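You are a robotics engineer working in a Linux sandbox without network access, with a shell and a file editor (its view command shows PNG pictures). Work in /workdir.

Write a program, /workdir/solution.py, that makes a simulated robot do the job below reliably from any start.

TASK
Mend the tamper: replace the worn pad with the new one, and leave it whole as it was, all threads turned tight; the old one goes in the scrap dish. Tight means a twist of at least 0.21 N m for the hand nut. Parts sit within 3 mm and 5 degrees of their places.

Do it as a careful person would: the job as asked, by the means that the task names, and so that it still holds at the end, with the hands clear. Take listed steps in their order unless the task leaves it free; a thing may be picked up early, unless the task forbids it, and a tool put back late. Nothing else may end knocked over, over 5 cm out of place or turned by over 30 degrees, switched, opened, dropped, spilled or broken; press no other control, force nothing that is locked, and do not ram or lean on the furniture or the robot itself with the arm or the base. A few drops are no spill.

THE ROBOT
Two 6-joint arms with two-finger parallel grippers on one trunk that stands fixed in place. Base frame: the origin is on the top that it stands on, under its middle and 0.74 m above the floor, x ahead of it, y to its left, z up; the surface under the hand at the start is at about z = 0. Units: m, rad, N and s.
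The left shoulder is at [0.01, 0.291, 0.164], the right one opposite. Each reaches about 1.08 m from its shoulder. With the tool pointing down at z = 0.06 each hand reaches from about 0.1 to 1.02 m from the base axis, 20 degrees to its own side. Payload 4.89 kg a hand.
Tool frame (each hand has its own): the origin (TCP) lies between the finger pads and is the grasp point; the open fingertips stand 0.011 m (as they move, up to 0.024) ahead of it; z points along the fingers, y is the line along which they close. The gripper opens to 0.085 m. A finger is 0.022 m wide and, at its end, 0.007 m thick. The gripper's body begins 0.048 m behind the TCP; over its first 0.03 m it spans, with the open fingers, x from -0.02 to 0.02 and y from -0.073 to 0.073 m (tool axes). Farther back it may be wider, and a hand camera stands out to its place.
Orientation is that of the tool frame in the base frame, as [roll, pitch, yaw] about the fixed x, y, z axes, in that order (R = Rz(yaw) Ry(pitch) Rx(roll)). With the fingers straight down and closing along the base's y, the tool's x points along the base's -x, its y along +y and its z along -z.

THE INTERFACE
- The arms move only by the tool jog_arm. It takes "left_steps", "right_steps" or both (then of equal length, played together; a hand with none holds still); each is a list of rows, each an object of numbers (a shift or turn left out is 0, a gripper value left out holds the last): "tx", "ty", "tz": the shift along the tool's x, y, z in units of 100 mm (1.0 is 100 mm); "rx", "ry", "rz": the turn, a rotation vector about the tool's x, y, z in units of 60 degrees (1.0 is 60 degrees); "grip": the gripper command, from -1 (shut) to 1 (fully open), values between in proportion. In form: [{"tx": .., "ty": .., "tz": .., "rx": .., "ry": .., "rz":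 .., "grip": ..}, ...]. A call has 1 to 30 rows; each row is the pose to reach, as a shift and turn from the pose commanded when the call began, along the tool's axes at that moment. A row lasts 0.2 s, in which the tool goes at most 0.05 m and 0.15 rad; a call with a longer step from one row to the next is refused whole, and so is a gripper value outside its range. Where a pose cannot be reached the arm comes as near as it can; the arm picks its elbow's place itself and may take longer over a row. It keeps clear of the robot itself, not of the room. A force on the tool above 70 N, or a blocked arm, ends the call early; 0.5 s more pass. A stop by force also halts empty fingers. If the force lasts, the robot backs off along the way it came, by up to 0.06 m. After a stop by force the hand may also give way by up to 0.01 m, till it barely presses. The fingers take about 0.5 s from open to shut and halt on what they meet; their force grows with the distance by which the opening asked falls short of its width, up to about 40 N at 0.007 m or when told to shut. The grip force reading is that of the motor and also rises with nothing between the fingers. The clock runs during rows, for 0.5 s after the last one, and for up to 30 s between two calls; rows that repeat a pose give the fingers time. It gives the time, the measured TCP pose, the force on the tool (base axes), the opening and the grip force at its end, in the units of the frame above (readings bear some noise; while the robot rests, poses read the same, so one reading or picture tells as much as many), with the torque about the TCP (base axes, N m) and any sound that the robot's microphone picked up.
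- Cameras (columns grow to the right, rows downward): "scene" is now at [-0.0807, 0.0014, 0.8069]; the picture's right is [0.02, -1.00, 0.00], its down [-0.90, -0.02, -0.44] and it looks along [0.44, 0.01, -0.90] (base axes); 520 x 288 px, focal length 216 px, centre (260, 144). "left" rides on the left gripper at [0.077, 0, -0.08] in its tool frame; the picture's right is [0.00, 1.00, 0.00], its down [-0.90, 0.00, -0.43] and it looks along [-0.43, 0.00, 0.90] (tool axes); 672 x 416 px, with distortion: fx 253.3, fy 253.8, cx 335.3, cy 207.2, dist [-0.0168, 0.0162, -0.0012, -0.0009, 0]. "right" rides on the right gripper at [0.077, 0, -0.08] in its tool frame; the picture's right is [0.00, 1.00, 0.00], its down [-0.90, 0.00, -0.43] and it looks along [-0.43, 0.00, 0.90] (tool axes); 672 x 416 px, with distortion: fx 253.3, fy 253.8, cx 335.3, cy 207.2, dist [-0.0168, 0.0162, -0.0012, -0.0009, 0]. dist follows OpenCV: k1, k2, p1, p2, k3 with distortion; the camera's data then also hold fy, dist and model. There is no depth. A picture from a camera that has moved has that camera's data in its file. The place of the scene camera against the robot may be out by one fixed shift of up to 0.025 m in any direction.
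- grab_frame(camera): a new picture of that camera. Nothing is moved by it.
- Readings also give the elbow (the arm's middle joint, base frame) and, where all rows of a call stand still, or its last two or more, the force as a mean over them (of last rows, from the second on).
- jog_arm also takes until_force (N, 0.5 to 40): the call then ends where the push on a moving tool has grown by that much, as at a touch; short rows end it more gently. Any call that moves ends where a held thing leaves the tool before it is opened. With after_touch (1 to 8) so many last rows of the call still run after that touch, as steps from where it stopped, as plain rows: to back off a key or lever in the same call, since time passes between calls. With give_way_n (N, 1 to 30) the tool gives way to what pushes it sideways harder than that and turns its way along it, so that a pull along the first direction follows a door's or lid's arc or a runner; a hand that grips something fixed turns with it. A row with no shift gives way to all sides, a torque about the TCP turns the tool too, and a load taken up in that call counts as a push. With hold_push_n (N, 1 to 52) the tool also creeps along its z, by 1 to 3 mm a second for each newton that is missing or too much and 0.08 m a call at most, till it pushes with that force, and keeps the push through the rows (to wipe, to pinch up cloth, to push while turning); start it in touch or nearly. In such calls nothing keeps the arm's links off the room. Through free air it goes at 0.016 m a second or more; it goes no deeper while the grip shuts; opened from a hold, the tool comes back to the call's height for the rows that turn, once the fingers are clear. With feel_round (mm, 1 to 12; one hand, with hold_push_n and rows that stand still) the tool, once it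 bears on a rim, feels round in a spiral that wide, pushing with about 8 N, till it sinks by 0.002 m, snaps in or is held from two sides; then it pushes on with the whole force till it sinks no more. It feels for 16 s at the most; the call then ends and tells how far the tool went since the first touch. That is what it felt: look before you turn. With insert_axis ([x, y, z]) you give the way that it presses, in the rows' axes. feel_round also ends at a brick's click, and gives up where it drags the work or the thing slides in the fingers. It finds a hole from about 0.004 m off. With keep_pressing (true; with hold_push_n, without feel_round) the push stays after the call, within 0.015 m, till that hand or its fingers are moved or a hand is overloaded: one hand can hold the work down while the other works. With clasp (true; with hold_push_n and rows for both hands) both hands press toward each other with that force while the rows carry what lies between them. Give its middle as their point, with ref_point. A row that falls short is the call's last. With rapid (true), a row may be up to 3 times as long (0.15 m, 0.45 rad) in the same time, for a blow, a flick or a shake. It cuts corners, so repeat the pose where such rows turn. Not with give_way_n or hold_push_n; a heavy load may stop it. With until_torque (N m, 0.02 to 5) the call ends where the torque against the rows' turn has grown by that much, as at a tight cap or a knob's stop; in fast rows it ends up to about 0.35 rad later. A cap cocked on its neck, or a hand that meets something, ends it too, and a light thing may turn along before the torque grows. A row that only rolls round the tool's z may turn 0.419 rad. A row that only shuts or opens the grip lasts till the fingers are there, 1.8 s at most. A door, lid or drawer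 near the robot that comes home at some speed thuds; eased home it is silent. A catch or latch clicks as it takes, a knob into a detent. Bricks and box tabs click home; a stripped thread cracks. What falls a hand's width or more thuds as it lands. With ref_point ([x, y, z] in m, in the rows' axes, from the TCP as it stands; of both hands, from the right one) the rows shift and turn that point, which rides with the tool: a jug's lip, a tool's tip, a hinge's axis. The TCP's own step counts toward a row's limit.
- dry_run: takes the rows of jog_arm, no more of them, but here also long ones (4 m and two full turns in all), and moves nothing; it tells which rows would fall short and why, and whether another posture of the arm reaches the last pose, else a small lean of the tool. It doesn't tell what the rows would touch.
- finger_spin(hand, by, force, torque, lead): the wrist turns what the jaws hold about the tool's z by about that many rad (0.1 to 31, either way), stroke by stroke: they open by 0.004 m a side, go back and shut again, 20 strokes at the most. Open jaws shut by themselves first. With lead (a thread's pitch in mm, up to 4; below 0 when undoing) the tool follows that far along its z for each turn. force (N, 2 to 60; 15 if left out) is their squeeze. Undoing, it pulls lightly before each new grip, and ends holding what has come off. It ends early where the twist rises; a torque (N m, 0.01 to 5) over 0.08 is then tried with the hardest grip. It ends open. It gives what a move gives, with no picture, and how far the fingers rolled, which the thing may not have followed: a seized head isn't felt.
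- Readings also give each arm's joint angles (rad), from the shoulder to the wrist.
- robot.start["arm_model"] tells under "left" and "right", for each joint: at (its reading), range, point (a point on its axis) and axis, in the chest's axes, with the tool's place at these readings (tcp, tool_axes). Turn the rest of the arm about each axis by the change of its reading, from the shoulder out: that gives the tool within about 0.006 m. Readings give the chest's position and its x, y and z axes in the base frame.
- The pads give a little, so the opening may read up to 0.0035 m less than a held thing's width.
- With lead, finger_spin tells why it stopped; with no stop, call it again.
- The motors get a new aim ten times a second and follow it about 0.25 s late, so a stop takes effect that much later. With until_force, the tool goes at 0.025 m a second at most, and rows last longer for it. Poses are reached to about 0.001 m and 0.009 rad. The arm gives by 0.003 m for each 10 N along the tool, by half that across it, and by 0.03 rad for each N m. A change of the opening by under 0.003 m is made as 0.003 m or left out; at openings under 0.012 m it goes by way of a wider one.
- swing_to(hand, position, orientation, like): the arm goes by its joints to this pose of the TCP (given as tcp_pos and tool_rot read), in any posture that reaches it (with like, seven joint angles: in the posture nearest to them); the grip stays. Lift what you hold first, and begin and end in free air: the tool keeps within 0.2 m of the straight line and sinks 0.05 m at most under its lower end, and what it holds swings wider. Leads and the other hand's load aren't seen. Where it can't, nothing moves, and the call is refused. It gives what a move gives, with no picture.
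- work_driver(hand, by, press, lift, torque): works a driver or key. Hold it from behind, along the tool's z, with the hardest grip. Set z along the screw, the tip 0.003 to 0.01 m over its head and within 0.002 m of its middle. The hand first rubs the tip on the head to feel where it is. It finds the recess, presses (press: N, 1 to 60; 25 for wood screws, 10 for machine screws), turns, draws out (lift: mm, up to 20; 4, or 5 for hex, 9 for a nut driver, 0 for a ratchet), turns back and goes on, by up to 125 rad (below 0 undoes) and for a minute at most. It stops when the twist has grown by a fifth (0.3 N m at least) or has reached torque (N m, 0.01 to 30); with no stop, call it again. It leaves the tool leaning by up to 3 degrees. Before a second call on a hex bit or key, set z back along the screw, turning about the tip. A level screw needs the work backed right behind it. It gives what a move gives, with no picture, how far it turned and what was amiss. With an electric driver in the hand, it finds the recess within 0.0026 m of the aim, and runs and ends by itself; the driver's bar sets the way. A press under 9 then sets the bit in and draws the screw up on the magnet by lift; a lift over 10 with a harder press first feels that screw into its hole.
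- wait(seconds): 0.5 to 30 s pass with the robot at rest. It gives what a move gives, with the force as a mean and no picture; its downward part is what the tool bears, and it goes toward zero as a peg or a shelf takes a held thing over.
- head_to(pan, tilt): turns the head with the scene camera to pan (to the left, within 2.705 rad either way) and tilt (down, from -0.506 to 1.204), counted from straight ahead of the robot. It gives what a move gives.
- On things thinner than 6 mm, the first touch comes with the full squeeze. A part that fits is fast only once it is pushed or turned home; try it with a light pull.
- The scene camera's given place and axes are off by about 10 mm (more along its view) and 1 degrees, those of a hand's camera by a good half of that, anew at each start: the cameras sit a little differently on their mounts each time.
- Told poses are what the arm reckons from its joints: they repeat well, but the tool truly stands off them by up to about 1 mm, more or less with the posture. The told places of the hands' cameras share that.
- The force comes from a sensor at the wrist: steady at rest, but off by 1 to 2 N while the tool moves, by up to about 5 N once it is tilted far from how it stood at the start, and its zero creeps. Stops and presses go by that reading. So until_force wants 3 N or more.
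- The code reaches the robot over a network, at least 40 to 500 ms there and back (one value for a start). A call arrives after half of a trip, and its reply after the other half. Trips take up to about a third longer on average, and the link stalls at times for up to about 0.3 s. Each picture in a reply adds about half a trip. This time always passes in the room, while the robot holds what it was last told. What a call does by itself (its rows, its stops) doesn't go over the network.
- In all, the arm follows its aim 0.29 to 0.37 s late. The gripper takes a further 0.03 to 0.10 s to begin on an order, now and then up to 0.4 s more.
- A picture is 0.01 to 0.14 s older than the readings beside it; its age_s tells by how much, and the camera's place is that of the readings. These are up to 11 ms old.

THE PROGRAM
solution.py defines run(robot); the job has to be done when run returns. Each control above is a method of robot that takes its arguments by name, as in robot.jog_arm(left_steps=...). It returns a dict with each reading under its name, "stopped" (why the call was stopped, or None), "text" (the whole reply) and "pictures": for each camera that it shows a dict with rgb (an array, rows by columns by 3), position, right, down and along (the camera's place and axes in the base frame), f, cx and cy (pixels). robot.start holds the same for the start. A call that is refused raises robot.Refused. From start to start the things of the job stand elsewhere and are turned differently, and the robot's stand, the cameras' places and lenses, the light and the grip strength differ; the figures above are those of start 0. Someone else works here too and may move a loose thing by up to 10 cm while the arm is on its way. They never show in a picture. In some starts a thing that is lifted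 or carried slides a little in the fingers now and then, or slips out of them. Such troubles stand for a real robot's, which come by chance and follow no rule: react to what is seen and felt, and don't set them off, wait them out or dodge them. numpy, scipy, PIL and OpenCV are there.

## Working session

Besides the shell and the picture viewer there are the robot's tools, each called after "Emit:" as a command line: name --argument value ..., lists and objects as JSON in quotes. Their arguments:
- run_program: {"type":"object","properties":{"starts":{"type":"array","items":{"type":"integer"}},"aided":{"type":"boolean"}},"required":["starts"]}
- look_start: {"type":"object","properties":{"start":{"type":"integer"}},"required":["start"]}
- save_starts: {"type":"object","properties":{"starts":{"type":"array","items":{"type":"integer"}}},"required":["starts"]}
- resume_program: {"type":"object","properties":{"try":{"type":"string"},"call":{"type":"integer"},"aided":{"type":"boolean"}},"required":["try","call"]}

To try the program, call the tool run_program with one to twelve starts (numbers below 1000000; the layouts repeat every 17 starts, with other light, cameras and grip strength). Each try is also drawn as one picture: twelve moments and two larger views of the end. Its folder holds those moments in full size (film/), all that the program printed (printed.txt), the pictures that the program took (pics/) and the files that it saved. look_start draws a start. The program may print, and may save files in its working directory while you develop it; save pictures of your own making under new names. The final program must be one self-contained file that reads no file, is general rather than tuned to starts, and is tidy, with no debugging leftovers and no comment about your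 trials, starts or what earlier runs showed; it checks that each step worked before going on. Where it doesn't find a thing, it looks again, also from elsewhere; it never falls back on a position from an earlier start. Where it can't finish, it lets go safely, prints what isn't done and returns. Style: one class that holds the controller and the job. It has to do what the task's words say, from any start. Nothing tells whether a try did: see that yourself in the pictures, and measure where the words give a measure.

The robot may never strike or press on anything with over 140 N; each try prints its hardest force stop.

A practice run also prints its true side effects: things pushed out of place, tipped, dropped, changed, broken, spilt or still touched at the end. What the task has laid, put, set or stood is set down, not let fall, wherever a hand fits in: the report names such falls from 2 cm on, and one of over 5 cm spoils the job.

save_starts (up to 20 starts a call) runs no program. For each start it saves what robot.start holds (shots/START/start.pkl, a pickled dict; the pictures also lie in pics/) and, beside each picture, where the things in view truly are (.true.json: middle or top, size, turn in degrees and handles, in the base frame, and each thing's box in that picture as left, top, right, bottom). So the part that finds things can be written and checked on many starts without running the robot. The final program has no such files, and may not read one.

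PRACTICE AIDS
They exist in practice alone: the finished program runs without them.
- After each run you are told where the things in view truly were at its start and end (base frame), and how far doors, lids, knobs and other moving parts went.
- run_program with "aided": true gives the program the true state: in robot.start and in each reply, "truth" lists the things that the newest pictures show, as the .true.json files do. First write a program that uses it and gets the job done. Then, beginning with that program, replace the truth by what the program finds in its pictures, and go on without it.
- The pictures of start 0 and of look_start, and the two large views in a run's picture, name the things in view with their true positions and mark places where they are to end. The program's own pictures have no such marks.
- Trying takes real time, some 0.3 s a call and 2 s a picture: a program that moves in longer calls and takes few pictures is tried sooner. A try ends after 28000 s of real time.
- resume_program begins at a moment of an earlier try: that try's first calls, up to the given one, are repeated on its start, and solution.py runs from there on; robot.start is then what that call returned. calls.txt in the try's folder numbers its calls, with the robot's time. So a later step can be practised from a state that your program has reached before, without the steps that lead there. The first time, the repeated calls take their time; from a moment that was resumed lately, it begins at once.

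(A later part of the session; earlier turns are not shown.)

```bash
cd /workdir && wc -l src/*.py dev/*.py
```

```text
   342 src/a_head.py
    75 src/b0_init.py
   179 src/b_vision.py
   159 src/c_plan.py
   104 src/d_move.py
   366 src/e_job.py
    72 dev/base.py
     7 dev/build.py
    12 dev/cal_cache.py
    48 dev/dims.py
     6 dev/ed.py
    27 dev/layouts.py
   209 dev/mock.py
    16 dev/mont.py
    19 dev/rv.py
    32 dev/t1.py
    22 dev/t10.py
    12 dev/t11.py
     9 dev/t12.py
    27 dev/t13.py
     9 dev/t14.py
    21 dev/t2.py
    12 dev/t3.py
    22 dev/t4.py
    35 dev/t5.py
    20 dev/t6.py
    24 dev/t7.py
    14 dev/t8.py
    14 dev/t9.py
    56 dev/tail.py
    41 dev/trace.py
    57 dev/vis0.py
    33 dev/vt.py
  2101 total
```

```bash
cd /workdir && cat src/a_head.py src/b0_init.py src/b_vision.py
```

```text
"""Mend the tamper: take it apart, swap the worn pad for the new one, and build it up again.

Every thing is modelled by a few boxes and cylinders. The models are fitted to the outlines in the
hand cameras' pictures, and the arm's ways are planned round them. Poses are 4 x 4 matrices in the
base frame; units are m, rad, N and N m.
"""
from functools import cache
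from itertools import chain, islice, pairwise, product
from types import SimpleNamespace as Record

import cv2
import numpy as np
from numpy.linalg import inv, norm
from scipy.linalg import eigvalsh
from scipy.optimize import least_squares
from scipy.spatial.distance import cdist
from scipy.spatial.transform import Rotation

PI = np.pi
UP = np.array([0.0, 0.0, 1.0])
SIDE = {'left': 1, 'right': -1}
X, Y, Z, ROLL, PITCH, YAW = range(6)

# Mixes of red, green and blue in which a thing stands out from the grey table.
RED = np.array([0.5, -1.0, 0.5])
YELLOW = np.array([0.0, 1.0, -1.0])
BLUE = np.array([-0.6, 0.0, 0.6])
LIGHT = np.array([0.33, 0.33, 0.33])
PAPER = np.array([0.5, 0.5, -0.5])

# The table, seen from above, as cells.
CELL = 0.004
PLAN = np.stack(np.meshgrid(np.arange(-0.1, 0.86, CELL), np.arange(-0.6, 0.72, CELL), indexing='ij'), -1)

STUDS = (-0.135, 0.135)
SEATS = (-0.084, -0.028, 0.028, 0.084)
STUD_TOP = 0.118
DISH_FLOOR = 0.004
THREAD_LENGTH = 0.008
LEAD = 0.00125 / (2 * PI)  # how far a nut goes for each radian
SNUG, TIGHT = 0.22, 0.4

PINCH = 0.0127  # how far ahead of the TCP the fingers bear on a part
PLAY = 0.018  # how much wider than a part the fingers open
SLIDE = 0.0055  # how far a part may have slid down in the fingers; less than any ledge it can catch on
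ROLL_LIMIT = 2.95
LEANS = (0.0, 0.3, 0.55, 0.8, -0.4, 1.15)
TURNS = np.arange(-6, 6) * PI / 6
LOOK_HEIGHT = 0.24
STATIONS = ((0.42, 0.2), (0.42, -0.2), (0.32, 0.0), (0.52, 0.4), (0.52, -0.4), (0.58, 0.0))
PERCHES = (0.006, 0.02, 0.04, 0.06, 0.08, 0.1)  # heights at which a fallen part is looked for
TRIES = 8


def frame(x=0.0, y=0.0, z=0.0, roll=0.0, pitch=0.0, yaw=0.0):
    pose = np.eye(4)
    pose[:3, :3] = Rotation.from_euler('xyz', [roll, pitch, yaw]).as_matrix()
    pose[:3, 3] = x, y, z
    return pose


def carry(pose, points):
    """Points given in a pose's own frame, in the frame that the pose (or each of many) is given in."""
    return points @ np.swapaxes(pose[..., :3, :3], -1, -2) + pose[..., None, :3, 3]


def tool_pose(x, y, z, heading, lean=0.0):
    """Fingers down, the camera toward heading; a lean lifts the camera's side."""
    return frame(x, y, z, PI, -lean, heading)


def raised(pose, by=0.0, to=-np.inf):
    return frame(z=max(by, to - pose[2, 3])) @ pose


def heading_of(pose):
    return np.arctan2(-pose[0, 1], pose[1, 1])


def box(length, width, bottom, top, colour=None, at=np.eye(4), filled=True):
    """A box. With a colour, its outline is looked for; if it is not filled, it is only an outline."""
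    half = np.array([length, width, top - bottom]) / 2
    return Record(pose=at @ frame(z=(bottom + top) / 2), half=half, round=False, colour=colour, filled=filled,
                  corners=half * list(product((-1, 1), repeat=3)))


def drum(diameter, bottom, top, colour=None, at=np.eye(4), filled=True):
    solid = box(diameter, diameter, bottom, top, colour, at, filled)
    solid.round = True
    solid.corners = solid.half * [(np.cos(a), np.sin(a), end) for a in np.arange(48) * PI / 24 for end in (-1, 1)]
    return solid


def holes(diameter, height, colour, places=(0.0,)):
    return [drum(diameter, height, height, -colour, frame(x), filled=False) for x in places]


def thing(name, solids, tilts=(0.0,), round=False, width=None, pinch=None, good_fit=0.55):
    """A model. It may lie at about any of its tilts; a part is gripped across its width at the height pinch."""
    return Record(name=name, solids=solids, tilts=tilts, round=round, width=width, pinch=pinch,
                  good_fit=good_fit, pose=None, home=None, on_tamper=None)


def plate_model():
    solids = [box(0.319, 0.0897, 0, 0.015, -LIGHT), box(0.2356, 0.0642, 0.015, 0.022, BLUE)]
    for x in STUDS:
        solids += [drum(0.02, 0.015, 0.052, at=frame(x)), drum(0.009, 0.052, STUD_TOP, at=frame(x))]
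    return thing('tamper', solids, good_fit=0.35)


def nut_model():
    solids = [drum(0.0297, 0.0067, 0.017, RED), drum(0.016, 0, 0.0067), *holes(0.0078, 0.017, RED)]
    return thing('hand nut', solids, (0.0, 0.77, PI / 2, PI), True, 0.03, 0.0133)


def spacer_model():
    solids = [drum(0.022, 0, 0.024, YELLOW), *holes(0.011, 0.024, LIGHT)]
    return thing('spacer', solids, (0.0, 0.6, PI / 2), True, 0.022, 0.015)


def pad_model(name, colour):
    solids = [drum(0.0435, 0.0186, 0.0187, colour, filled=False), drum(0.044, 0, 0.0187), drum(0.014, 0.0187, 0.061)]
    return thing(name, solids, (0.0, 0.4), True, 0.014, 0.042)


def top_bar_model():
    solids = [box(0.304, 0.03, 0.0139, 0.014, LIGHT, filled=False), box(0.304, 0.03, 0, 0.014),
              *holes(0.0104, 0.014, LIGHT, STUDS)]
    return thing('top bar', solids, width=0.03, pinch=0.0133)


def guide_bar_model():
    solids = [box(0.304, 0.03, 0, 0.012, YELLOW), *holes(0.0092, 0.012, YELLOW, STUDS),
              *holes(0.015, 0.012, YELLOW, SEATS)]
    return thing('guide bar', solids, width=0.03, pinch=0.0128)


def dish_model():
    solids = [box(0.139, 0.1095, 0, 0.026, RED, filled=False), box(0.139, 0.1095, 0, DISH_FLOOR)]
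    for side in (-1, 1):
        solids += [box(0.004, 0.1095, 0, 0.026, at=frame(x=side * 0.0675)),
                   box(0.139, 0.004, 0, 0.026, at=frame(y=side * 0.0528))]
    return thing('scrap dish', solids)


def leaflet_model():
    return thing('leaflet', [box(0.42, 0.002, 0, 0.305, PAPER, frame(y=-0.096, roll=-0.518)),
                             box(0.42, 0.002, 0, 0.268, at=frame(y=0.096, roll=0.152))], good_fit=0.35)


def robot_model(shoulders):
    solids = [drum(0.11, 0, 0.12), box(0.2, 0.08, 0.05, 0.8, at=frame(-0.07))]
    for x, y, z in shoulders:
        solids += [drum(0.16, 0, 0.1, at=frame(x, y)), drum(0.13, 0.1, z + 0.08, at=frame(x, y))]
    return thing('robot', solids)


def upright(item):
    return item.pose[2, 2] > 0.95


def on_end(item):
    """Whether a thing is round and has its axis plumb, so that its heading does not matter."""
    return item.round and abs(item.pose[2, 2]) > 0.95


def askew(part):
    """Whether a part lies any other way than in its place on the tamper or upright on the table."""
    return part.on_tamper is None and (part.pose[2, 3] > 0.001 or part.pose[2, 2] < 0.9999)


def lowest(item, pose):
    return min(carry(pose @ solid.pose, solid.corners)[:, 2].min() for solid in item.solids)


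def resting(item, tilt, height=0.0):
    """The pose in which a thing, tilted so far, rests at this height above the origin."""
    tilted = frame(pitch=tilt)
    return frame(-(tilted @ item.solids[0].pose)[0, 3], z=height - lowest(item, tilted)) @ tilted


def distance(points, things):
    """How far each point is from the nearest of the things, 0.15 m at most; below 0 inside of one."""
    flat = points.reshape(-1, 3)
    low, high = flat.min(0), flat.max(0)
    nearest = np.full(len(flat), 0.15)
    for item in things:
        for solid in item.solids:
            pose = item.pose @ solid.pose
            middle = pose[:3, 3]
            if not solid.filled or norm(middle - middle.clip(low, high)) > norm(solid.half) + 0.15:
                continue
            x, y, z = np.abs(pose[:3, :3].T @ (flat - middle).T)
            if solid.round:
                out = np.array([np.hypot(x, y) - solid.half[0], z - solid.half[2]])
            else:
                out = np.array([x, y, z]) - solid.half[:, None]
            nearest = np.minimum(nearest, norm(out.clip(0), axis=0) + out.max(0).clip(None, 0))
    return nearest.reshape(points.shape[:-1])


def hidden(points, eye, things):
    """Whether one of the things stands between each point and the eye."""
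    result = np.zeros(len(points), bool)
    for item in things:
        for solid in item.solids:
            if not solid.filled:
                continue
            half = solid.half - 0.0004
            back = inv(item.pose @ solid.pose)
            start = carry(back, points)
            way = carry(back, eye[None]) - start + 1e-12
            enter, leave = np.sort([(-half - start) / way, (half - start) / way], 0)
            if solid.round:
                square = (way[:, :2] ** 2).sum(1)
                nearest = -(way * start)[:, :2].sum(1) / square
                chord = np.sqrt((nearest ** 2 - ((start[:, :2] ** 2).sum(1) - half[0] ** 2) / square).clip(0))
                enter[:, 0], leave[:, 0] = nearest - chord, nearest + chord
            result |= enter.max(1).clip(0) < leave.min(1).clip(None, 1)
    return result


def gripper_balls(gap):
    """The gripper with its camera as balls (x, y, z, radius) in the tool frame."""
    tip = 0.024 - 0.013 * (gap / 0.085) ** 2.2
    balls = [(0, 0, z, 0.04) for z in (-0.095, -0.135, -0.175)] + [(0.078, 0, -0.1, 0.032), (0.05, 0, -0.125, 0.03)]
    for side in (-1, 1):
        balls += [(x, side * (gap / 2 + 0.004), tip - z, 0.0055)
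                  for x in (-0.0065, 0, 0.0065) for z in np.arange(0.0045, 0.04, 0.007)]
        balls += [(0, side * (gap / 2 + 0.016), tip - 0.046, 0.017), (0, side * (gap / 3 + 0.026), tip - 0.068, 0.021),
                  (0, side * 0.036, -0.08, 0.024)]
    return np.array(balls)


def load_balls(part):
    """A part as balls (x, y, z, radius) in its own frame."""
    balls = []
    for solid in part.solids:
        radius = solid.half[1]
        ends = np.diag(solid.half - radius)[solid.half.argmax()]
        if solid.filled:
            for share in np.linspace(-1, 1, 1 + int(np.ceil(2 * norm(ends) / radius))):
                balls.append([*solid.pose[:3, 3] + share * ends, radius])
    return np.array(balls)


def plausible(item, others):
    """Whether a thing can lie as it does: outside of the others, and borne by one of them or by the table."""
    middle = carry(item.pose, item.solids[0].pose[None, :3, 3])
    balls = load_balls(item)
    nearest = (distance(carry(item.pose, balls[:, :3]), others) - balls[:, 3]).min()
    return distance(middle, others)[0] > 0.004 and (abs(lowest(item, item.pose)) < 0.005 or nearest < 0.012)


def camera_of(view):
    return view.told @ view.mount


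def project(view, points, remount=np.eye(4)):
    """The pixels at which a view shows points; remount is a trial change of the camera's seat."""
    local = carry(inv(camera_of(view) @ remount), points)
    depth = np.where(local[..., 2] > 0.005, local[..., 2], np.nan)
    x, y = local[..., 0] / depth, local[..., 1] / depth
    k1, k2, p1, p2, k3 = view.dist
    r2 = x * x + y * y
    radial = 1 + r2 * (k1 + r2 * (k2 + r2 * k3))
    bent = np.stack([x * radial + 2 * p1 * x * y + p2 * (r2 + 2 * x * x),
                     y * radial + 2 * p2 * x * y + p1 * (r2 + 2 * y * y)], -1)
    return bent * view.focal + view.centre


def colours_at(view, pixels):
    """The colours at a table of pixels; not a number outside of the picture."""
    where = np.nan_to_num(pixels, nan=-9).clip(-9, 9999).astype(np.float32)
    return cv2.remap(view.rgb, where, None, cv2.INTER_LINEAR, borderValue=(np.nan,) * 3)


def from_above(view, height):
    """The view as a plan of the table, true for all that lies at this height."""
    return colours_at(view, project(view, np.dstack([PLAN, np.full(PLAN.shape[:2], height)])))


def walk_round(corners, flat, count):
    """Evenly spread points on the outline that corners have when they are seen at the places flat.

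    Also gives, for each point, one just ahead of it.
    """
    hull = cv2.convexHull(flat.astype(np.float32), returnPoints=False).ravel()
    hull = np.append(hull, hull[0])
    run = np.append(0, norm(np.diff(np.arctan(flat[hull]), axis=0), axis=1).cumsum())
    count = count or int(np.clip(run[-1] / 0.008, 16, 160))
    stations = (np.arange(count) + 0.5) * run[-1] / count
    return [np.stack([np.interp(stations + lead, run, axis) for axis in corners[hull].T], -1)
            for lead in (0, run[-1] * 1e-4)]


def outward(points, ahead):
    step = ahead[:, :2] - points[:, :2]
    return step[:, ::-1] * (1, -1) / norm(step, axis=1, keepdims=True)


def find_edges(view, colour, pixels, normals, reach):
    """How far along each normal the colour falls off most steeply; not a number where it does not."""
    steps = np.arange(-reach - 1, reach + 1.01, 0.25)
    profile = colours_at(view, pixels[:, None] + steps[:, None] * normals[:, None]) @ colour
    fall = np.nan_to_num(profile[:, :-6] - profile[:, 6:])
    fall = (fall[:, :-2] + fall[:, 1:-1] + fall[:, 2:]) / 3
    best = fall.argmax(1)
    inner = best.clip(1, fall.shape[1] - 2)
    before, peak, after = (fall[np.arange(len(fall)), inner + shift] for shift in (-1, 0, 1))
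    offset = steps[inner + 4] + 0.125 * (before - after) / np.minimum(before - 2 * peak + after, -1e-9)
    return np.where((best == inner) & (peak > 0.06), offset, np.nan)


def likely_poses(things, view, turns, count):
    """Shifts and turns on the table that lay the things' outlines on colour steps in the view, best first."""
    plan_at = cache(lambda centimetres: from_above(view, centimetres / 100))
    score = np.zeros((len(turns), *PLAN.shape[:2]), np.float32)
    for item in things:
        for solid in item.solids:
            if solid.colour is None or solid.half[2] == 0:
                continue
            corners = carry(item.pose @ solid.pose, solid.corners)
            points, ahead = walk_round(corners, corners[:, :2], 12 if solid.round else 28)
            probes = points[:, None, :2] + outward(points, ahead)[:, None] * [[-0.005], [0.006]]
            for point, probe in zip(points, probes):
                low, high = corners[:, 2].min(), corners[:, 2].max()
                if high - low > 0.1:
                    low = high = point[2]
                inside, foot, top = (plan_at(round(z * 100)) @ solid.colour.astype(np.float32)
                                     for z in ((low + high) / 2, low, high))
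                outside = np.fmin(foot, top)
                for sheet, turn in zip(score, turns):
                    near, far = np.rint(-probe @ frame(yaw=turn)[:2, :2].T / CELL).astype(int)
                    sheet += np.fmax(np.roll(inside, near, (0, 1)) - np.roll(outside, far, (0, 1)), 0).clip(0, 0.2)
    best = cv2.GaussianBlur(score.max(0), (3, 3), 0.6)
    for _ in range(count):
        cell = np.unravel_index(best.argmax(), best.shape)
        best[norm(PLAN - PLAN[cell], axis=-1) < 0.03] = 0
        yield frame(*PLAN[cell], yaw=turns[score[:, cell[0], cell[1]].argmax()])




class Mender:
    """The controller and the job. A step that goes wrong raises RuntimeError and is tried again."""

    def __init__(self, robot):
        self.robot = robot
        self.reading = start = robot.start
        self.hand = 'left'  # the hand at work; the other one is parked
        self.held = None
        self.grasp = None  # the held part's pose in the tool frame
        self.view = None  # the newest one
        self.setback = None  # what went wrong last, till the hand has got clear of it
        self.grey = {}
        self.mount = {hand: np.eye(4) for hand in SIDE}  # how each camera sits off its told place
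        self.calibrated = set()
        self.camera_to_tool = {hand: inv(self.camera_pose(start['pictures'][hand])) @ self.tool(hand) for hand in SIDE}
        self.shoulder = {hand: np.add(start['chest position'], start['arm_model'][hand]['point'][0]) for hand in SIDE}
        self.parking = {hand: tool_pose(0.5, 0.2 * side, 0.8, PI, -1.0) for hand, side in SIDE.items()}
        self.bare = None
        self.reserved = {}

        self.body = robot_model(self.shoulder.values())
        self.body.pose = np.eye(4)
        self.tamper, self.dish, self.leaflet = plate_model(), dish_model(), leaflet_model()
        self.new_pad = pad_model('new pad', LIGHT)
        self.pads = [self.mounted(pad_model('pad', LIGHT), x, 0.015) for x in SEATS]
        self.guide_bar = self.mounted(guide_bar_model(), 0, 0.052)
        self.spacers = [self.mounted(spacer_model(), x, 0.064) for x in STUDS]
        self.top_bar = self.mounted(top_bar_model(), 0, 0.088)
        self.nuts = [self.mounted(nut_model(), x, 0.102) for x in STUDS]
        self.parts = [self.new_pad, *self.pads, self.guide_bar, *self.spacers, self.top_bar, *self.nuts]

    # What is where

    @staticmethod
    def mounted(part, x, z):
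        part.home = part.on_tamper = frame(x, 0, z)
        return part

    def known(self):
        return [item for item in (self.body, self.tamper, self.dish, self.leaflet, *self.parts) if item.pose is not None]

    def put(self, item, pose):
        """Note where a thing is. The parts on the tamper go where the tamper goes."""
        item.pose = pose
        for part in self.parts:
            if part.on_tamper is not None:
                part.pose = None if self.tamper.pose is None else self.tamper.pose @ part.on_tamper

    def seat(self, part, on_tamper):
        part.on_tamper = on_tamper
        self.put(self.tamper, self.tamper.pose)

    def dropped_in(self, part):
        """Where on the tamper a part comes to rest that is let go above its place."""
        return raised(part.home, THREAD_LENGTH if part.name == 'hand nut' else 0)

    def lose(self):
        """Note that the held part has fallen: into its place if it was right above that, else on the table."""
        part, self.held = self.held, None
        part.pose = frame(*part.pose[:2, 3], yaw=heading_of(part.pose))
        if part.home is not None and norm((self.tamper.pose @ part.home - part.pose)[:2, 3]) < 0.005:
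            self.seat(part, self.dropped_in(part))
        return RuntimeError(f'the {part.name} slipped out of the fingers')

    def hands(self):
        """The hands that may take over."""
        return [self.hand] if self.held else list(SIDE)

    def read(self, name, hand=None):
        return self.reading[f'{hand or self.hand}_{name}']

    def tool(self, hand=None):
        return frame(*self.read('tcp_pos', hand), *self.read('tool_rot', hand))

    # Seeing

    def look(self):
        """A view from the working hand's camera, with its colours set against those of the table."""
        picture = self.robot.grab_frame(camera=self.hand)['pictures'][self.hand]
        rgb = np.asarray(picture['rgb'], np.float32)
        if self.hand not in self.grey:
            level = rgb.mean(2)
            self.grey[self.hand] = np.median(rgb[(level > 40) & (level < 200) & (np.ptp(rgb, axis=2) < 0.3 * level)], 0)
        told = self.camera_pose(picture)
        self.view = Record(rgb=rgb / self.grey[self.hand], told=told, tool=told @ self.camera_to_tool[self.hand],
                           mount=self.mount[self.hand], calibrated=self.hand in self.calibrated,
                           gap=self.read('finger_gap'), focal=(picture['f'], picture.get('fy', picture['f'])),
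                           centre=(picture['cx'], picture['cy']), dist=picture.get('dist', np.zeros(5)))
        if self.held:
            self.held.pose = self.view.tool @ self.grasp
        return self.view

    @staticmethod
    def camera_pose(picture):
        pose = frame(*picture['position'])
        axes = np.array([picture['right'], picture['down'], picture['along']]).T
        pose[:3, :3] = Rotation.from_matrix(axes).as_matrix()
        return pose

    def in_sight(self, view, points):
        """Which of the points lie in the picture, hidden neither by the gripper nor by a known thing."""
        pixels = project(view, points)
        seen = ((pixels > 4) & (pixels < np.array(view.rgb.shape[1::-1]) - 5)).all(1)
        eye = camera_of(view)[:3, 3]
        rays = (points - eye) / norm(points - eye, axis=1, keepdims=True)
        balls = gripper_balls(view.gap)
        balls = balls[balls[:, 0] < 0.04]
        offsets = carry(view.tool, balls[:, :3]) - eye
        along = (rays @ offsets.T).clip(0, norm(points - eye, axis=1, keepdims=True))
        seen &= (norm(offsets - along[..., None] * rays[:, None], axis=2) > balls[:, 3] + 0.001).all(1)
        things = [Record(solids=item.solids, pose=view.tool @ inv(self.view.tool) @ item.pose)
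                  if item is self.held else item for item in self.known()]
        return seen & ~hidden(points, eye, things)

    def trace(self, things, view, reach):
        """The things' outline points in sight: place, pixel and normal of the edge found within reach, direction."""
        traced = [np.zeros((0, 10))]
        for item in things:
            for solid in item.solids:
                corners = carry(item.pose @ solid.pose, solid.corners)
                local = carry(inv(camera_of(view)), corners)
                if solid.colour is None or local[:, 2].min() < 0.01:
                    continue
                points, ahead = walk_round(corners, local[:, :2] / local[:, 2:], None)
                pixels = project(view, points)
                normals = outward(pixels, project(view, ahead))
                span = np.ceil(np.clip(reach * view.focal[0] / local[:, 2].mean(), 2, 30))
                offsets = find_edges(view, solid.colour, pixels, normals, span)
                directions = (ahead - points) / norm(ahead - points, axis=1, keepdims=True)
                traced.append(np.hstack([points, pixels + offsets[:, None] * normals, normals, directions]))
        traced = np.vstack(traced)
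        return traced[self.in_sight(view, traced[:, :3])]

    def fit(self, things, views, slack, free, calibrate):
        """Move the things as one, in the ways that are free, till their outlines meet the views' edges.

        With calibrate, the camera's seat on the hand is fitted too. Gives the share of the outlines that was met.
        """
        free = [*free, *range(6, 12)] if calibrate else free
        scale = np.array([1, 1, 1, 20, 20, 20, 1, 1, 1, 2, 2, 2])[free] * 0.01

        def changes(values):
            full = np.zeros(12)
            full[free] = values * scale
            return axes @ frame(*full[:6]) @ inv(axes), frame(*full[6:])

        def misses(values):
            move, remount = changes(values)
            return np.concatenate([((project(view, carry(move, t[:, :3]), remount) - t[:, 3:5]) * t[:, 5:7]).sum(1)
                                   for view, t in zip(views, traces)] + [values])

        for reach in slack * np.array([1, 0.6, 0.3, 0.1, 0]):
            axes = frame(*(things[0].pose @ things[0].solids[0].pose)[:3, 3], yaw=heading_of(things[0].pose))
            traces = [t[np.isfinite(t[:, 3])] for t in (self.trace(things, view, reach) for view in views)]
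            solution = least_squares(misses, np.zeros(len(free)), loss='cauchy', f_scale=0.5 + 150 * reach, max_nfev=12)
            move, remount = changes(solution.x)
            self.put(things[0], move @ things[0].pose)
            views[0].mount[:] = views[0].mount @ remount
        return self.agreement(things, views)

    def agreement(self, things, views, unseen=0.0):
        """The share of the things' outlines in sight that lies on edges, in the direction where that is least.

        Where next to nothing is in sight, it comes to the value unseen.
        """
        in_sight, met = 2 * np.eye(2), 2 * np.eye(2) * unseen
        for view in views:
            t = self.trace(things, view, 0)
            on_edge = norm(project(view, t[:, :3]) - t[:, 3:5], axis=1) < 1.1
            in_sight += t[:, 7:9].T @ t[:, 7:9]
            met += t[on_edge, 7:9].T @ t[on_edge, 7:9]
        return eigvalsh(met, in_sight)[0]

    def with_nuts(self, item):
        return [item] + [nut for nut in self.nuts if item is self.tamper and nut.on_tamper is not None]

    def refine(self, item, views, slack=0.006, calibrate=False, perched=False):
        """Fit a thing; it keeps its pose unless the views bear out the new one. If perched, its height is open."""
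        before = item.pose
        free = [X, Y, Z] if perched else [X, Y]
        if not on_end(item):
            free += [PITCH, YAW] if perched else [YAW]
        quality = self.fit(self.with_nuts(item), views, slack, free, calibrate)
        if quality < item.good_fit and not calibrate:
            self.put(item, before)
        return quality

    def guesses(self, item, views, heights):
        """Put a thing, by turns, in the poses at these heights that the views make likely."""
        middle = -PI / 2 if item.pose is None else heading_of(item.pose)
        for height, tilt, view in product(heights, item.tilts, views):
            rest = resting(item, tilt, height)
            self.put(item, rest)
            turns = [0.0] if on_end(item) else TURNS if item.round else middle + np.arange(-30, 30) * PI / 60
            for place in list(likely_poses(self.with_nuts(item), view, turns, 5)):
                self.put(item, place @ rest)
                yield height

    def recognise(self, item, views):
        """Search views for a thing: on the table, then (a part, in two views) on other things. Tells if it is there."""
        last, mount = item.pose, views[0].mount.copy()
        others = [other for other in self.known() if other is not item and (item.width or other.on_tamper is None)]
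        for heights in ([0.0], PERCHES if item.width and len(views) > 1 else []):
            best, found = item.good_fit + 0.2, None
            for height in self.guesses(item, views, heights):
                if plausible(item, others):
                    quality = self.refine(item, views, 0.012, not views[0].calibrated, height > 0) + 0.1 * upright(item)
                    views[0].mount[:] = mount
                    if quality > best and plausible(item, others):
                        best, found = quality, item.pose
            self.put(item, last if found is None else found)
            if found is not None:
                return True
        return False

    def look_from(self, poses):
        """The view from the handiest of these tool poses, each with its cost; none if the arms get to none."""
        options = [(cost, hand, pose) for cost, pose in poses for hand in self.hands()]
        if self.approach((hand, [pose]) for hand, pose in self.ranked(options, self.read('finger_gap'))):
            yield self.look()

    def lookouts(self, item):
        """Go to either side of where a thing was last, and give the view from each."""
        for x, y, _ in [] if item.pose is None else carry(item.pose, np.array([[0, 0.08, 0], [0, -0.08, 0]])):
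            yield from self.look_from((lean, tool_pose(x, y, 0.26, turn, lean)) for turn in TURNS for lean in (0, 0.45))

    def overviews(self, item):
        """Go from one high station to the next, the nearest to the thing first, and give the view from each."""
        near = STATIONS[0] if item.pose is None else item.pose[:2, 3]
        for x, y in sorted(STATIONS, key=lambda station: norm(np.subtract(station, near))):
            yield from self.look_from([(0, tool_pose(x, y, 0.38, PI, 0.45))])

    def find(self, item, views=()):
        """Find a thing anew: in one of the views at hand, else in fresh ones from near by and from high up.

        A part that is nowhere else may have dropped into its place on the tamper; the fingers will tell.
        """
        fresh = pairwise(chain(self.lookouts(item), self.overviews(item)))
        if any(self.recognise(item, group) for group in chain(zip(views), fresh)):
            return
        if item.home is None:
            raise RuntimeError(f'the {item.name} is nowhere to be seen')
        self.seat(item, self.dropped_in(item))

    def map_table(self, views):
        """Mark the cells where some view shows the bare table."""
        bare = np.zeros(PLAN.shape[:2], np.uint8)
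        for view in views:
            plan = cv2.blur(np.nan_to_num(from_above(view, 0)), (2, 2))
            level = plan.mean(2)
            bare |= (level > 0.45) & (level < 1.8) & (np.ptp(plan, axis=2) < 0.13 * level)
        self.bare = cv2.erode(cv2.medianBlur(bare, 5), np.ones((7, 7))).astype(bool)
```

```bash
cd /workdir && cat src/c_plan.py src/d_move.py
```

```text
    # Planning

    def arm(self, hand, poses):
        """For each tool pose: balls round the arm's links, the wrist's roll, and whether the arm can take it."""
        side, shoulder = SIDE[hand], self.shoulder[hand]
        axis = poses[:, :3, 2]
        wrist = poses[:, :3, 3] - 0.242 * axis
        x, y, _ = (wrist - shoulder).T
        radius = np.hypot(x, y).clip(0.134)
        azimuth = np.arctan2(y, x) + side * np.arcsin(0.1333 / radius)
        ahead = np.stack([np.cos(azimuth), np.sin(azimuth), 0 * azimuth], 1)
        inward = side * np.cross(ahead, UP)
        link = side * np.cross(inward, axis)
        link /= norm(link, axis=1, keepdims=True)
        forearm_end = wrist - 0.1 * link - 0.127 * inward
        reach, rise = ((forearm_end - shoulder) * ahead).sum(1), forearm_end[:, 2] - shoulder[2]
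        span = np.hypot(reach, rise)
        slope = np.arctan2(rise, reach) + np.arccos(((0.425 ** 2 + span ** 2 - 0.392 ** 2) / (0.85 * span)).clip(-1, 1))
        elbow = shoulder + 0.425 * (np.cos(slope)[:, None] * ahead + np.sin(slope)[:, None] * UP)
        centres = ([shoulder + out * inward for out in (0.07, 0.11, 0.15)]
                   + [shoulder + 0.138 * inward + share * (elbow - shoulder) for share in (0.2, 0.4, 0.6, 0.8, 1)]
                   + [elbow + share * (forearm_end - elbow) for share in (0.25, 0.5, 0.75, 1)]
                   + [wrist - 0.1 * link, wrist])
        roll = np.arctan2((poses[:, :3, 1] * link).sum(1), -(poses[:, :3, 0] * link).sum(1))
        able = (radius > 0.21) & (span < 0.805) & (np.abs(roll) < ROLL_LIMIT) & (axis[:, 2] < -0.3)
        return Record(centres=np.stack(centres, 1), radii=np.array([0.08] * 3 + [0.06] * 11), roll=roll, able=able)

    def clearance(self, hand, poses, gap, skip=None, laden=False):
        """For each tool pose, the room left round the arm, the gripper and, if laden, the held part."""
        poses = np.asarray(poses)
        things = [item for item in self.known() if item is not skip and item is not self.held]
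        arm = self.arm(hand, poses)
        other = next(name for name in SIDE if name != hand)
        parked = self.arm(other, self.parking[other][None])
        balls = gripper_balls(gap)
        if laden and self.held:
            load = load_balls(self.held)
            balls = np.vstack([balls, np.hstack([carry(self.grasp, load[:, :3]), load[:, 3:]])])
        centres, radii = carry(poses, balls[:, :3]), balls[:, 3]
        links = np.hstack([arm.centres[:, :7], parked.centres.repeat(len(poses), 0)])
        apart = norm(centres[:, :, None] - links[:, None], axis=3) - np.append(arm.radii[:7], parked.radii)
        over_table = np.where(radii > 0.01, centres[..., 2], np.inf)
        room = (np.minimum.reduce([distance(centres, things), apart.min(2), over_table]) - radii).min(1)
        things = [item for item in things if item is not self.body]
        arm_room = (np.minimum(distance(arm.centres, things), arm.centres[..., 2]) - arm.radii).min(1)
        return np.where(arm.able, np.minimum(room, arm_room), -1)

    def line(self, hand, start, end, step=0.04):
        """Tool poses, a row apart, straight from start to end; the wrist rolls the way round that is open to it."""
        normal = np.cross(start[:3, 2], end[:3, 2])
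        swing = normal * np.arctan2(norm(normal), start[:3, 2] @ end[:3, 2]) / max(norm(normal), 1e-9)
        twist = heading_of((Rotation.from_rotvec(swing).as_matrix() @ start[:3, :3]).T @ end[:3, :3])
        shift = end[:3, 3] - start[:3, 3]
        for turn in (twist, twist - np.copysign(2 * PI, twist)):
            count = int(np.ceil(max(norm(shift) / step, np.hypot(norm(swing), turn) / 0.125, 1)))
            share = np.arange(1, count + 1)[:, None] / count
            poses = np.tile(np.eye(4), (count, 1, 1))
            poses[:, :3, :3] = (Rotation.from_rotvec(share * swing).as_matrix() @ start[:3, :3]
                                @ Rotation.from_rotvec(share * turn * UP).as_matrix())
            poses[:, :3, 3] = start[:3, 3] + share * shift
            if np.abs(np.diff(self.arm(hand, np.array([start, *poses])).roll)).max() < PI:
                break
        return list(poses)

    def route(self, hand, start, end):
        """Tool poses from start to end that keep clear of everything, or None."""
        gap = self.read('finger_gap', hand)
        at_start, at_end = self.clearance(hand, [start, end], gap, laden=True)
        if at_end < 0:
            return None
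        ways = [[]]
        for height in (0.19, 0.28, 0.42):
            first, last = raised(start, to=height), raised(end, to=height)
            ways.append([first, last])
            for pose in (first, last):
                ways.append([first, frame(*(0.34, 0.05 * SIDE[hand]) - pose[:2, 3]) @ pose, last])
        for way in ways:
            stops = [start, *way, end]
            poses = [pose for a, b in zip(stops, stops[1:]) if not np.allclose(a, b) for pose in self.line(hand, a, b)]
            poses = poses or [end]
            if self.clearance(hand, poses, gap, laden=True).min() > min(0.012, at_start, at_end) - 0.002:
                return poses
        return None

    def ranked(self, options, gap, skip=None):
        """Those options (cost, hand, tool pose) that are clear, as (hand, tool pose), the handiest first."""
        scored = []
        for hand in SIDE:
            own = [(cost, pose) for cost, name, pose in options if name == hand]
            if not own:
                continue
            costs, poses = map(np.array, zip(*own))
            room = self.clearance(hand, poses, gap, skip)
            rolls = self.arm(hand, np.array([self.tool(hand), *poses])).roll
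            far = norm(poses[:, :3, 3] - self.shoulder[hand], axis=1)
            costs = (costs + 60 * (0.015 - room).clip(0) + 0.08 * np.abs(rolls[1:] - rolls[0]) + 0.04 * np.abs(rolls[1:])
                     + 6 * (far - 0.68).clip(0) + 6 * (0.28 - far).clip(0) + 0.5 * (hand != self.hand))
            scored += [(cost, hand, pose) for cost, pose, free in zip(costs, poses, room) if free > 0.001]
        return [(hand, pose) for _, hand, pose in sorted(scored, key=lambda entry: entry[0])]

    def grips(self, part):
        """Tool poses that grip a part with the fingers closing level, each with its cost."""
        if on_end(part):
            headings = heading_of(self.tamper.pose) + TURNS
        else:
            headings = heading_of(part.pose) + np.array([0, PI])
        x, y, z = carry(part.pose, part.pinch * UP[None])[0]
        for heading, lean, higher in product(headings, LEANS, (0, 0.004) if askew(part) else (0,)):
            least = 0.0025 + 0.01 * np.cos(lean) + 0.011 * abs(np.sin(lean))
            yield (2.5 * abs(lean) + 200 * higher,
                   tool_pose(x, y, max(z, least) + higher, heading, lean) @ frame(z=-PINCH))

    def spots(self, part, near):
        """Upright poses for a part on the bare table, well clear of all else, each with its cost; best first."""
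        turns = [0.0] if part.round else TURNS
        cells = PLAN[::6, ::6].reshape(-1, 2)
        cells = cells[(cells[:, 0] > 0.1) & (cells[:, 0] < 0.62) & (np.abs(cells[:, 1]) < 0.45)]
        poses = np.repeat([frame(yaw=heading_of(part.pose) + turn) for turn in turns], len(cells), 0)
        poses[:, :2, 3] = np.tile(cells, (len(turns), 1))
        balls = load_balls(part)[::2]
        points = carry(poses, balls[:, :3])
        others = [item for item in self.known() if item is not part]
        others += [ghost for name, ghost in self.reserved.items() if name != part.name]
        room = (distance(points, others) - balls[:, 3]).min(1)
        index = np.rint((points[..., :2] - PLAN[0, 0]) / CELL).astype(int).clip(0, np.array(PLAN.shape[:2]) - 1)
        usable = (room > 0.018) & self.bare[index[..., 0], index[..., 1]].all(1)
        cramped = (0.3 - cdist(poses[:, :2, 3], [shoulder[:2] for shoulder in self.shoulder.values()])).clip(0).sum(1)
        cramped += (0.18 - norm(poses[:, :2, 3], axis=1)).clip(0)
        costs = (3 * norm(poses[:, :2, 3] - near[:2, 3], axis=1) + 15 * (0.055 - room).clip(0) + 15 * cramped
                 + 0.15 * np.abs(np.repeat(turns, len(cells))))
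        return [(costs[i], poses[i]) for i in costs.argsort() if usable[i]]

    def places(self, part, target):
        """Poses in which a part may end on the tamper, in the dish or (with no target) on the table, with costs.

        A part that is upside down gets on its side first.
        """
        if target is self.tamper:
            places = [(0, target.pose @ part.home)]
        elif target is self.dish:
            places = [(0, target.pose @ frame(z=DISH_FLOOR))]
        else:
            places = self.spots(part, part.pose if part.home is None else self.tamper.pose @ part.home)
            places = places[:12] + places[12:400:12]
        rest = resting(part, PI / 2 if part.pose[2, 2] < -0.7 else 0)
        return [(cost, pose @ frame(yaw=turn) @ rest) for cost, pose in places for turn in (TURNS if part.round else [0])]

    def stroke(self, hand, pose, sense):
        """How far the wrist can roll round the nut at this tool pose, clockwise or (sense -1) the other way."""
        nut = min(self.nuts, key=lambda nut: norm(nut.pose[:3, 3] - pose[:3, 3]))
        poses = [raised(pose, 0.003) @ frame(yaw=sense * 0.19 * step) for step in range(31)]
        clear = self.clearance(hand, poses, nut.width + PLAY, nut) > 0.002
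        return 0.19 * max(np.append(clear, False).argmin() - 1, 5)

    def for_turning(self, options, sense):
        """Those options that are plumb and leave room to turn a nut; the shorter the stroke, the higher the cost."""
        options = [(self.stroke(hand, pose, sense), hand, pose) for _, hand, pose in options if pose[2, 2] < -0.999]
        return [(-0.8 * stroke, hand, pose) for stroke, hand, pose in options if stroke > 1.8]

    # Moving

    def jog(self, rows, **guard):
        """Play rows on the working hand. Tells whether the guard (until_force or the like) stopped them."""
        rows = [{key: float(value) for key, value in row.items()} for row in rows]
        self.reading = self.robot.jog_arm(**{f'{self.hand}_steps': rows}, **guard)
        if self.held:
            self.held.pose = self.tool() @ self.grasp
            if abs(self.read('finger_gap') - self.held.width) > 0.004:
                raise self.lose()
        stopped = self.reading['stopped']
        if stopped and not guard:
            raise RuntimeError(stopped)
        return bool(stopped)

    @staticmethod
    def aimed(pose):
        """A pose's orientation in whole steps of the arm's aim, which goes by half degrees."""
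        angles = Rotation.from_matrix(pose[:3, :3]).as_euler('xyz', degrees=True)
        return Rotation.from_euler('xyz', np.round(2 * angles) / 2, degrees=True)

    def rows_to(self, poses):
        """Rows for tool poses, in whole steps of the arm's aim; a long turn goes on past half a circle."""
        back = self.aimed(self.tool()).inv()
        rows, turn = [], np.zeros(3)
        for pose in poses:
            shift = back.apply(np.round(pose[:3, 3] - self.read('tcp_pos'), 3))
            short = (back * self.aimed(pose)).as_rotvec()
            long = short * (1 - 2 * PI / max(norm(short), 1e-9))
            turn = long if norm(long - turn) < norm(short - turn) else short
            rows.append(dict(zip(('tx', 'ty', 'tz', 'rx', 'ry', 'rz'), map(float, (*shift * 10, *turn * 3 / PI)))))
        return rows

    def follow(self, poses, **guard):
        """Go through tool poses and come to rest at the last. Tells whether the guard stopped the move."""
        poses = [*poses, poses[-1]]
        for first in range(0, len(poses), 23):
            if self.jog(self.rows_to(poses[first:first + 23]), **guard):
                return True
        if not guard and norm(self.tool()[:3, 3] - poses[-1][:3, 3]) > 0.008:
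            raise RuntimeError('the arm fell short of its aim')
        return False

    def move(self, pose, step=0.04, **guard):
        return self.follow(self.line(self.hand, self.tool(), pose, step), **guard)

    def settle(self, pose):
        """Go to a pose in free air, as exactly as the arm's steps allow."""
        self.move(pose)
        for _ in range(2):
            if max(abs(value) for value in self.rows_to([pose])[0].values()) > 1e-4:
                self.follow([pose])

    def rise(self, by, step=0.04, **guard):
        """Go straight up or down from the pose last asked for, keeping any strain to the side as it is."""
        count = int(abs(by) / step) + 1
        shift = self.aimed(self.tool()).inv().apply(UP * round(by, 3) * 10)
        rows = [dict(zip(('tx', 'ty', 'tz'), shift * i / count)) for i in range(1, count + 1)]
        return self.jog(rows + rows[-1:], **guard)

    def roll(self, angle, ahead, step=0.41, **guard):
        """Roll the wrist clockwise by angle while going ahead along the fingers."""
        count = int(abs(angle) / step) + 1
        rows = [dict(rz=share * angle * 3 / PI, tz=share * ahead * 10) for share in np.arange(1, count + 1) / count]
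        if count > 29:
            return self.roll(angle / 2, ahead / 2, step, **guard) or self.roll(angle / 2, ahead / 2, step, **guard)
        return self.jog(rows + rows[-1:], **guard)

    def set_gap(self, gap):
        self.jog([dict(grip=min(gap / 0.0425 - 1, 1))])

    def height(self):
        return self.read('tcp_pos')[2]

    def park(self):
        here, there = self.tool(), self.parking[self.hand]
        if not np.allclose(here, there, atol=0.02):
            self.follow(self.route(self.hand, here, there) or self.line(self.hand, here, there))

    def switch_to(self, hand):
        if hand != self.hand:
            self.park()
            self.hand = hand

    def in_reach(self, poses):
        """Whether the robot itself finds these tool poses, one after the other, in reach."""
        stride = len(poses) // 28 + 1
        try:
            reply = self.robot.dry_run(**{f'{self.hand}_steps': self.rows_to(poses[::-1][::stride][::-1])})
        except self.robot.Refused:
            return False
        return 'fall short' not in reply['text']

    def approach(self, plans):
        """Take the first plan (hand, tool poses) that can be carried out, go to its first pose and give its poses."""
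        for hand, poses in islice(plans, 24):
            way = self.route(hand, self.tool(hand), poses[0])
            if way is not None:
                self.switch_to(hand)
                if self.in_reach(way + poses[1:]):
                    self.follow(way)
                    return poses
        return None
```

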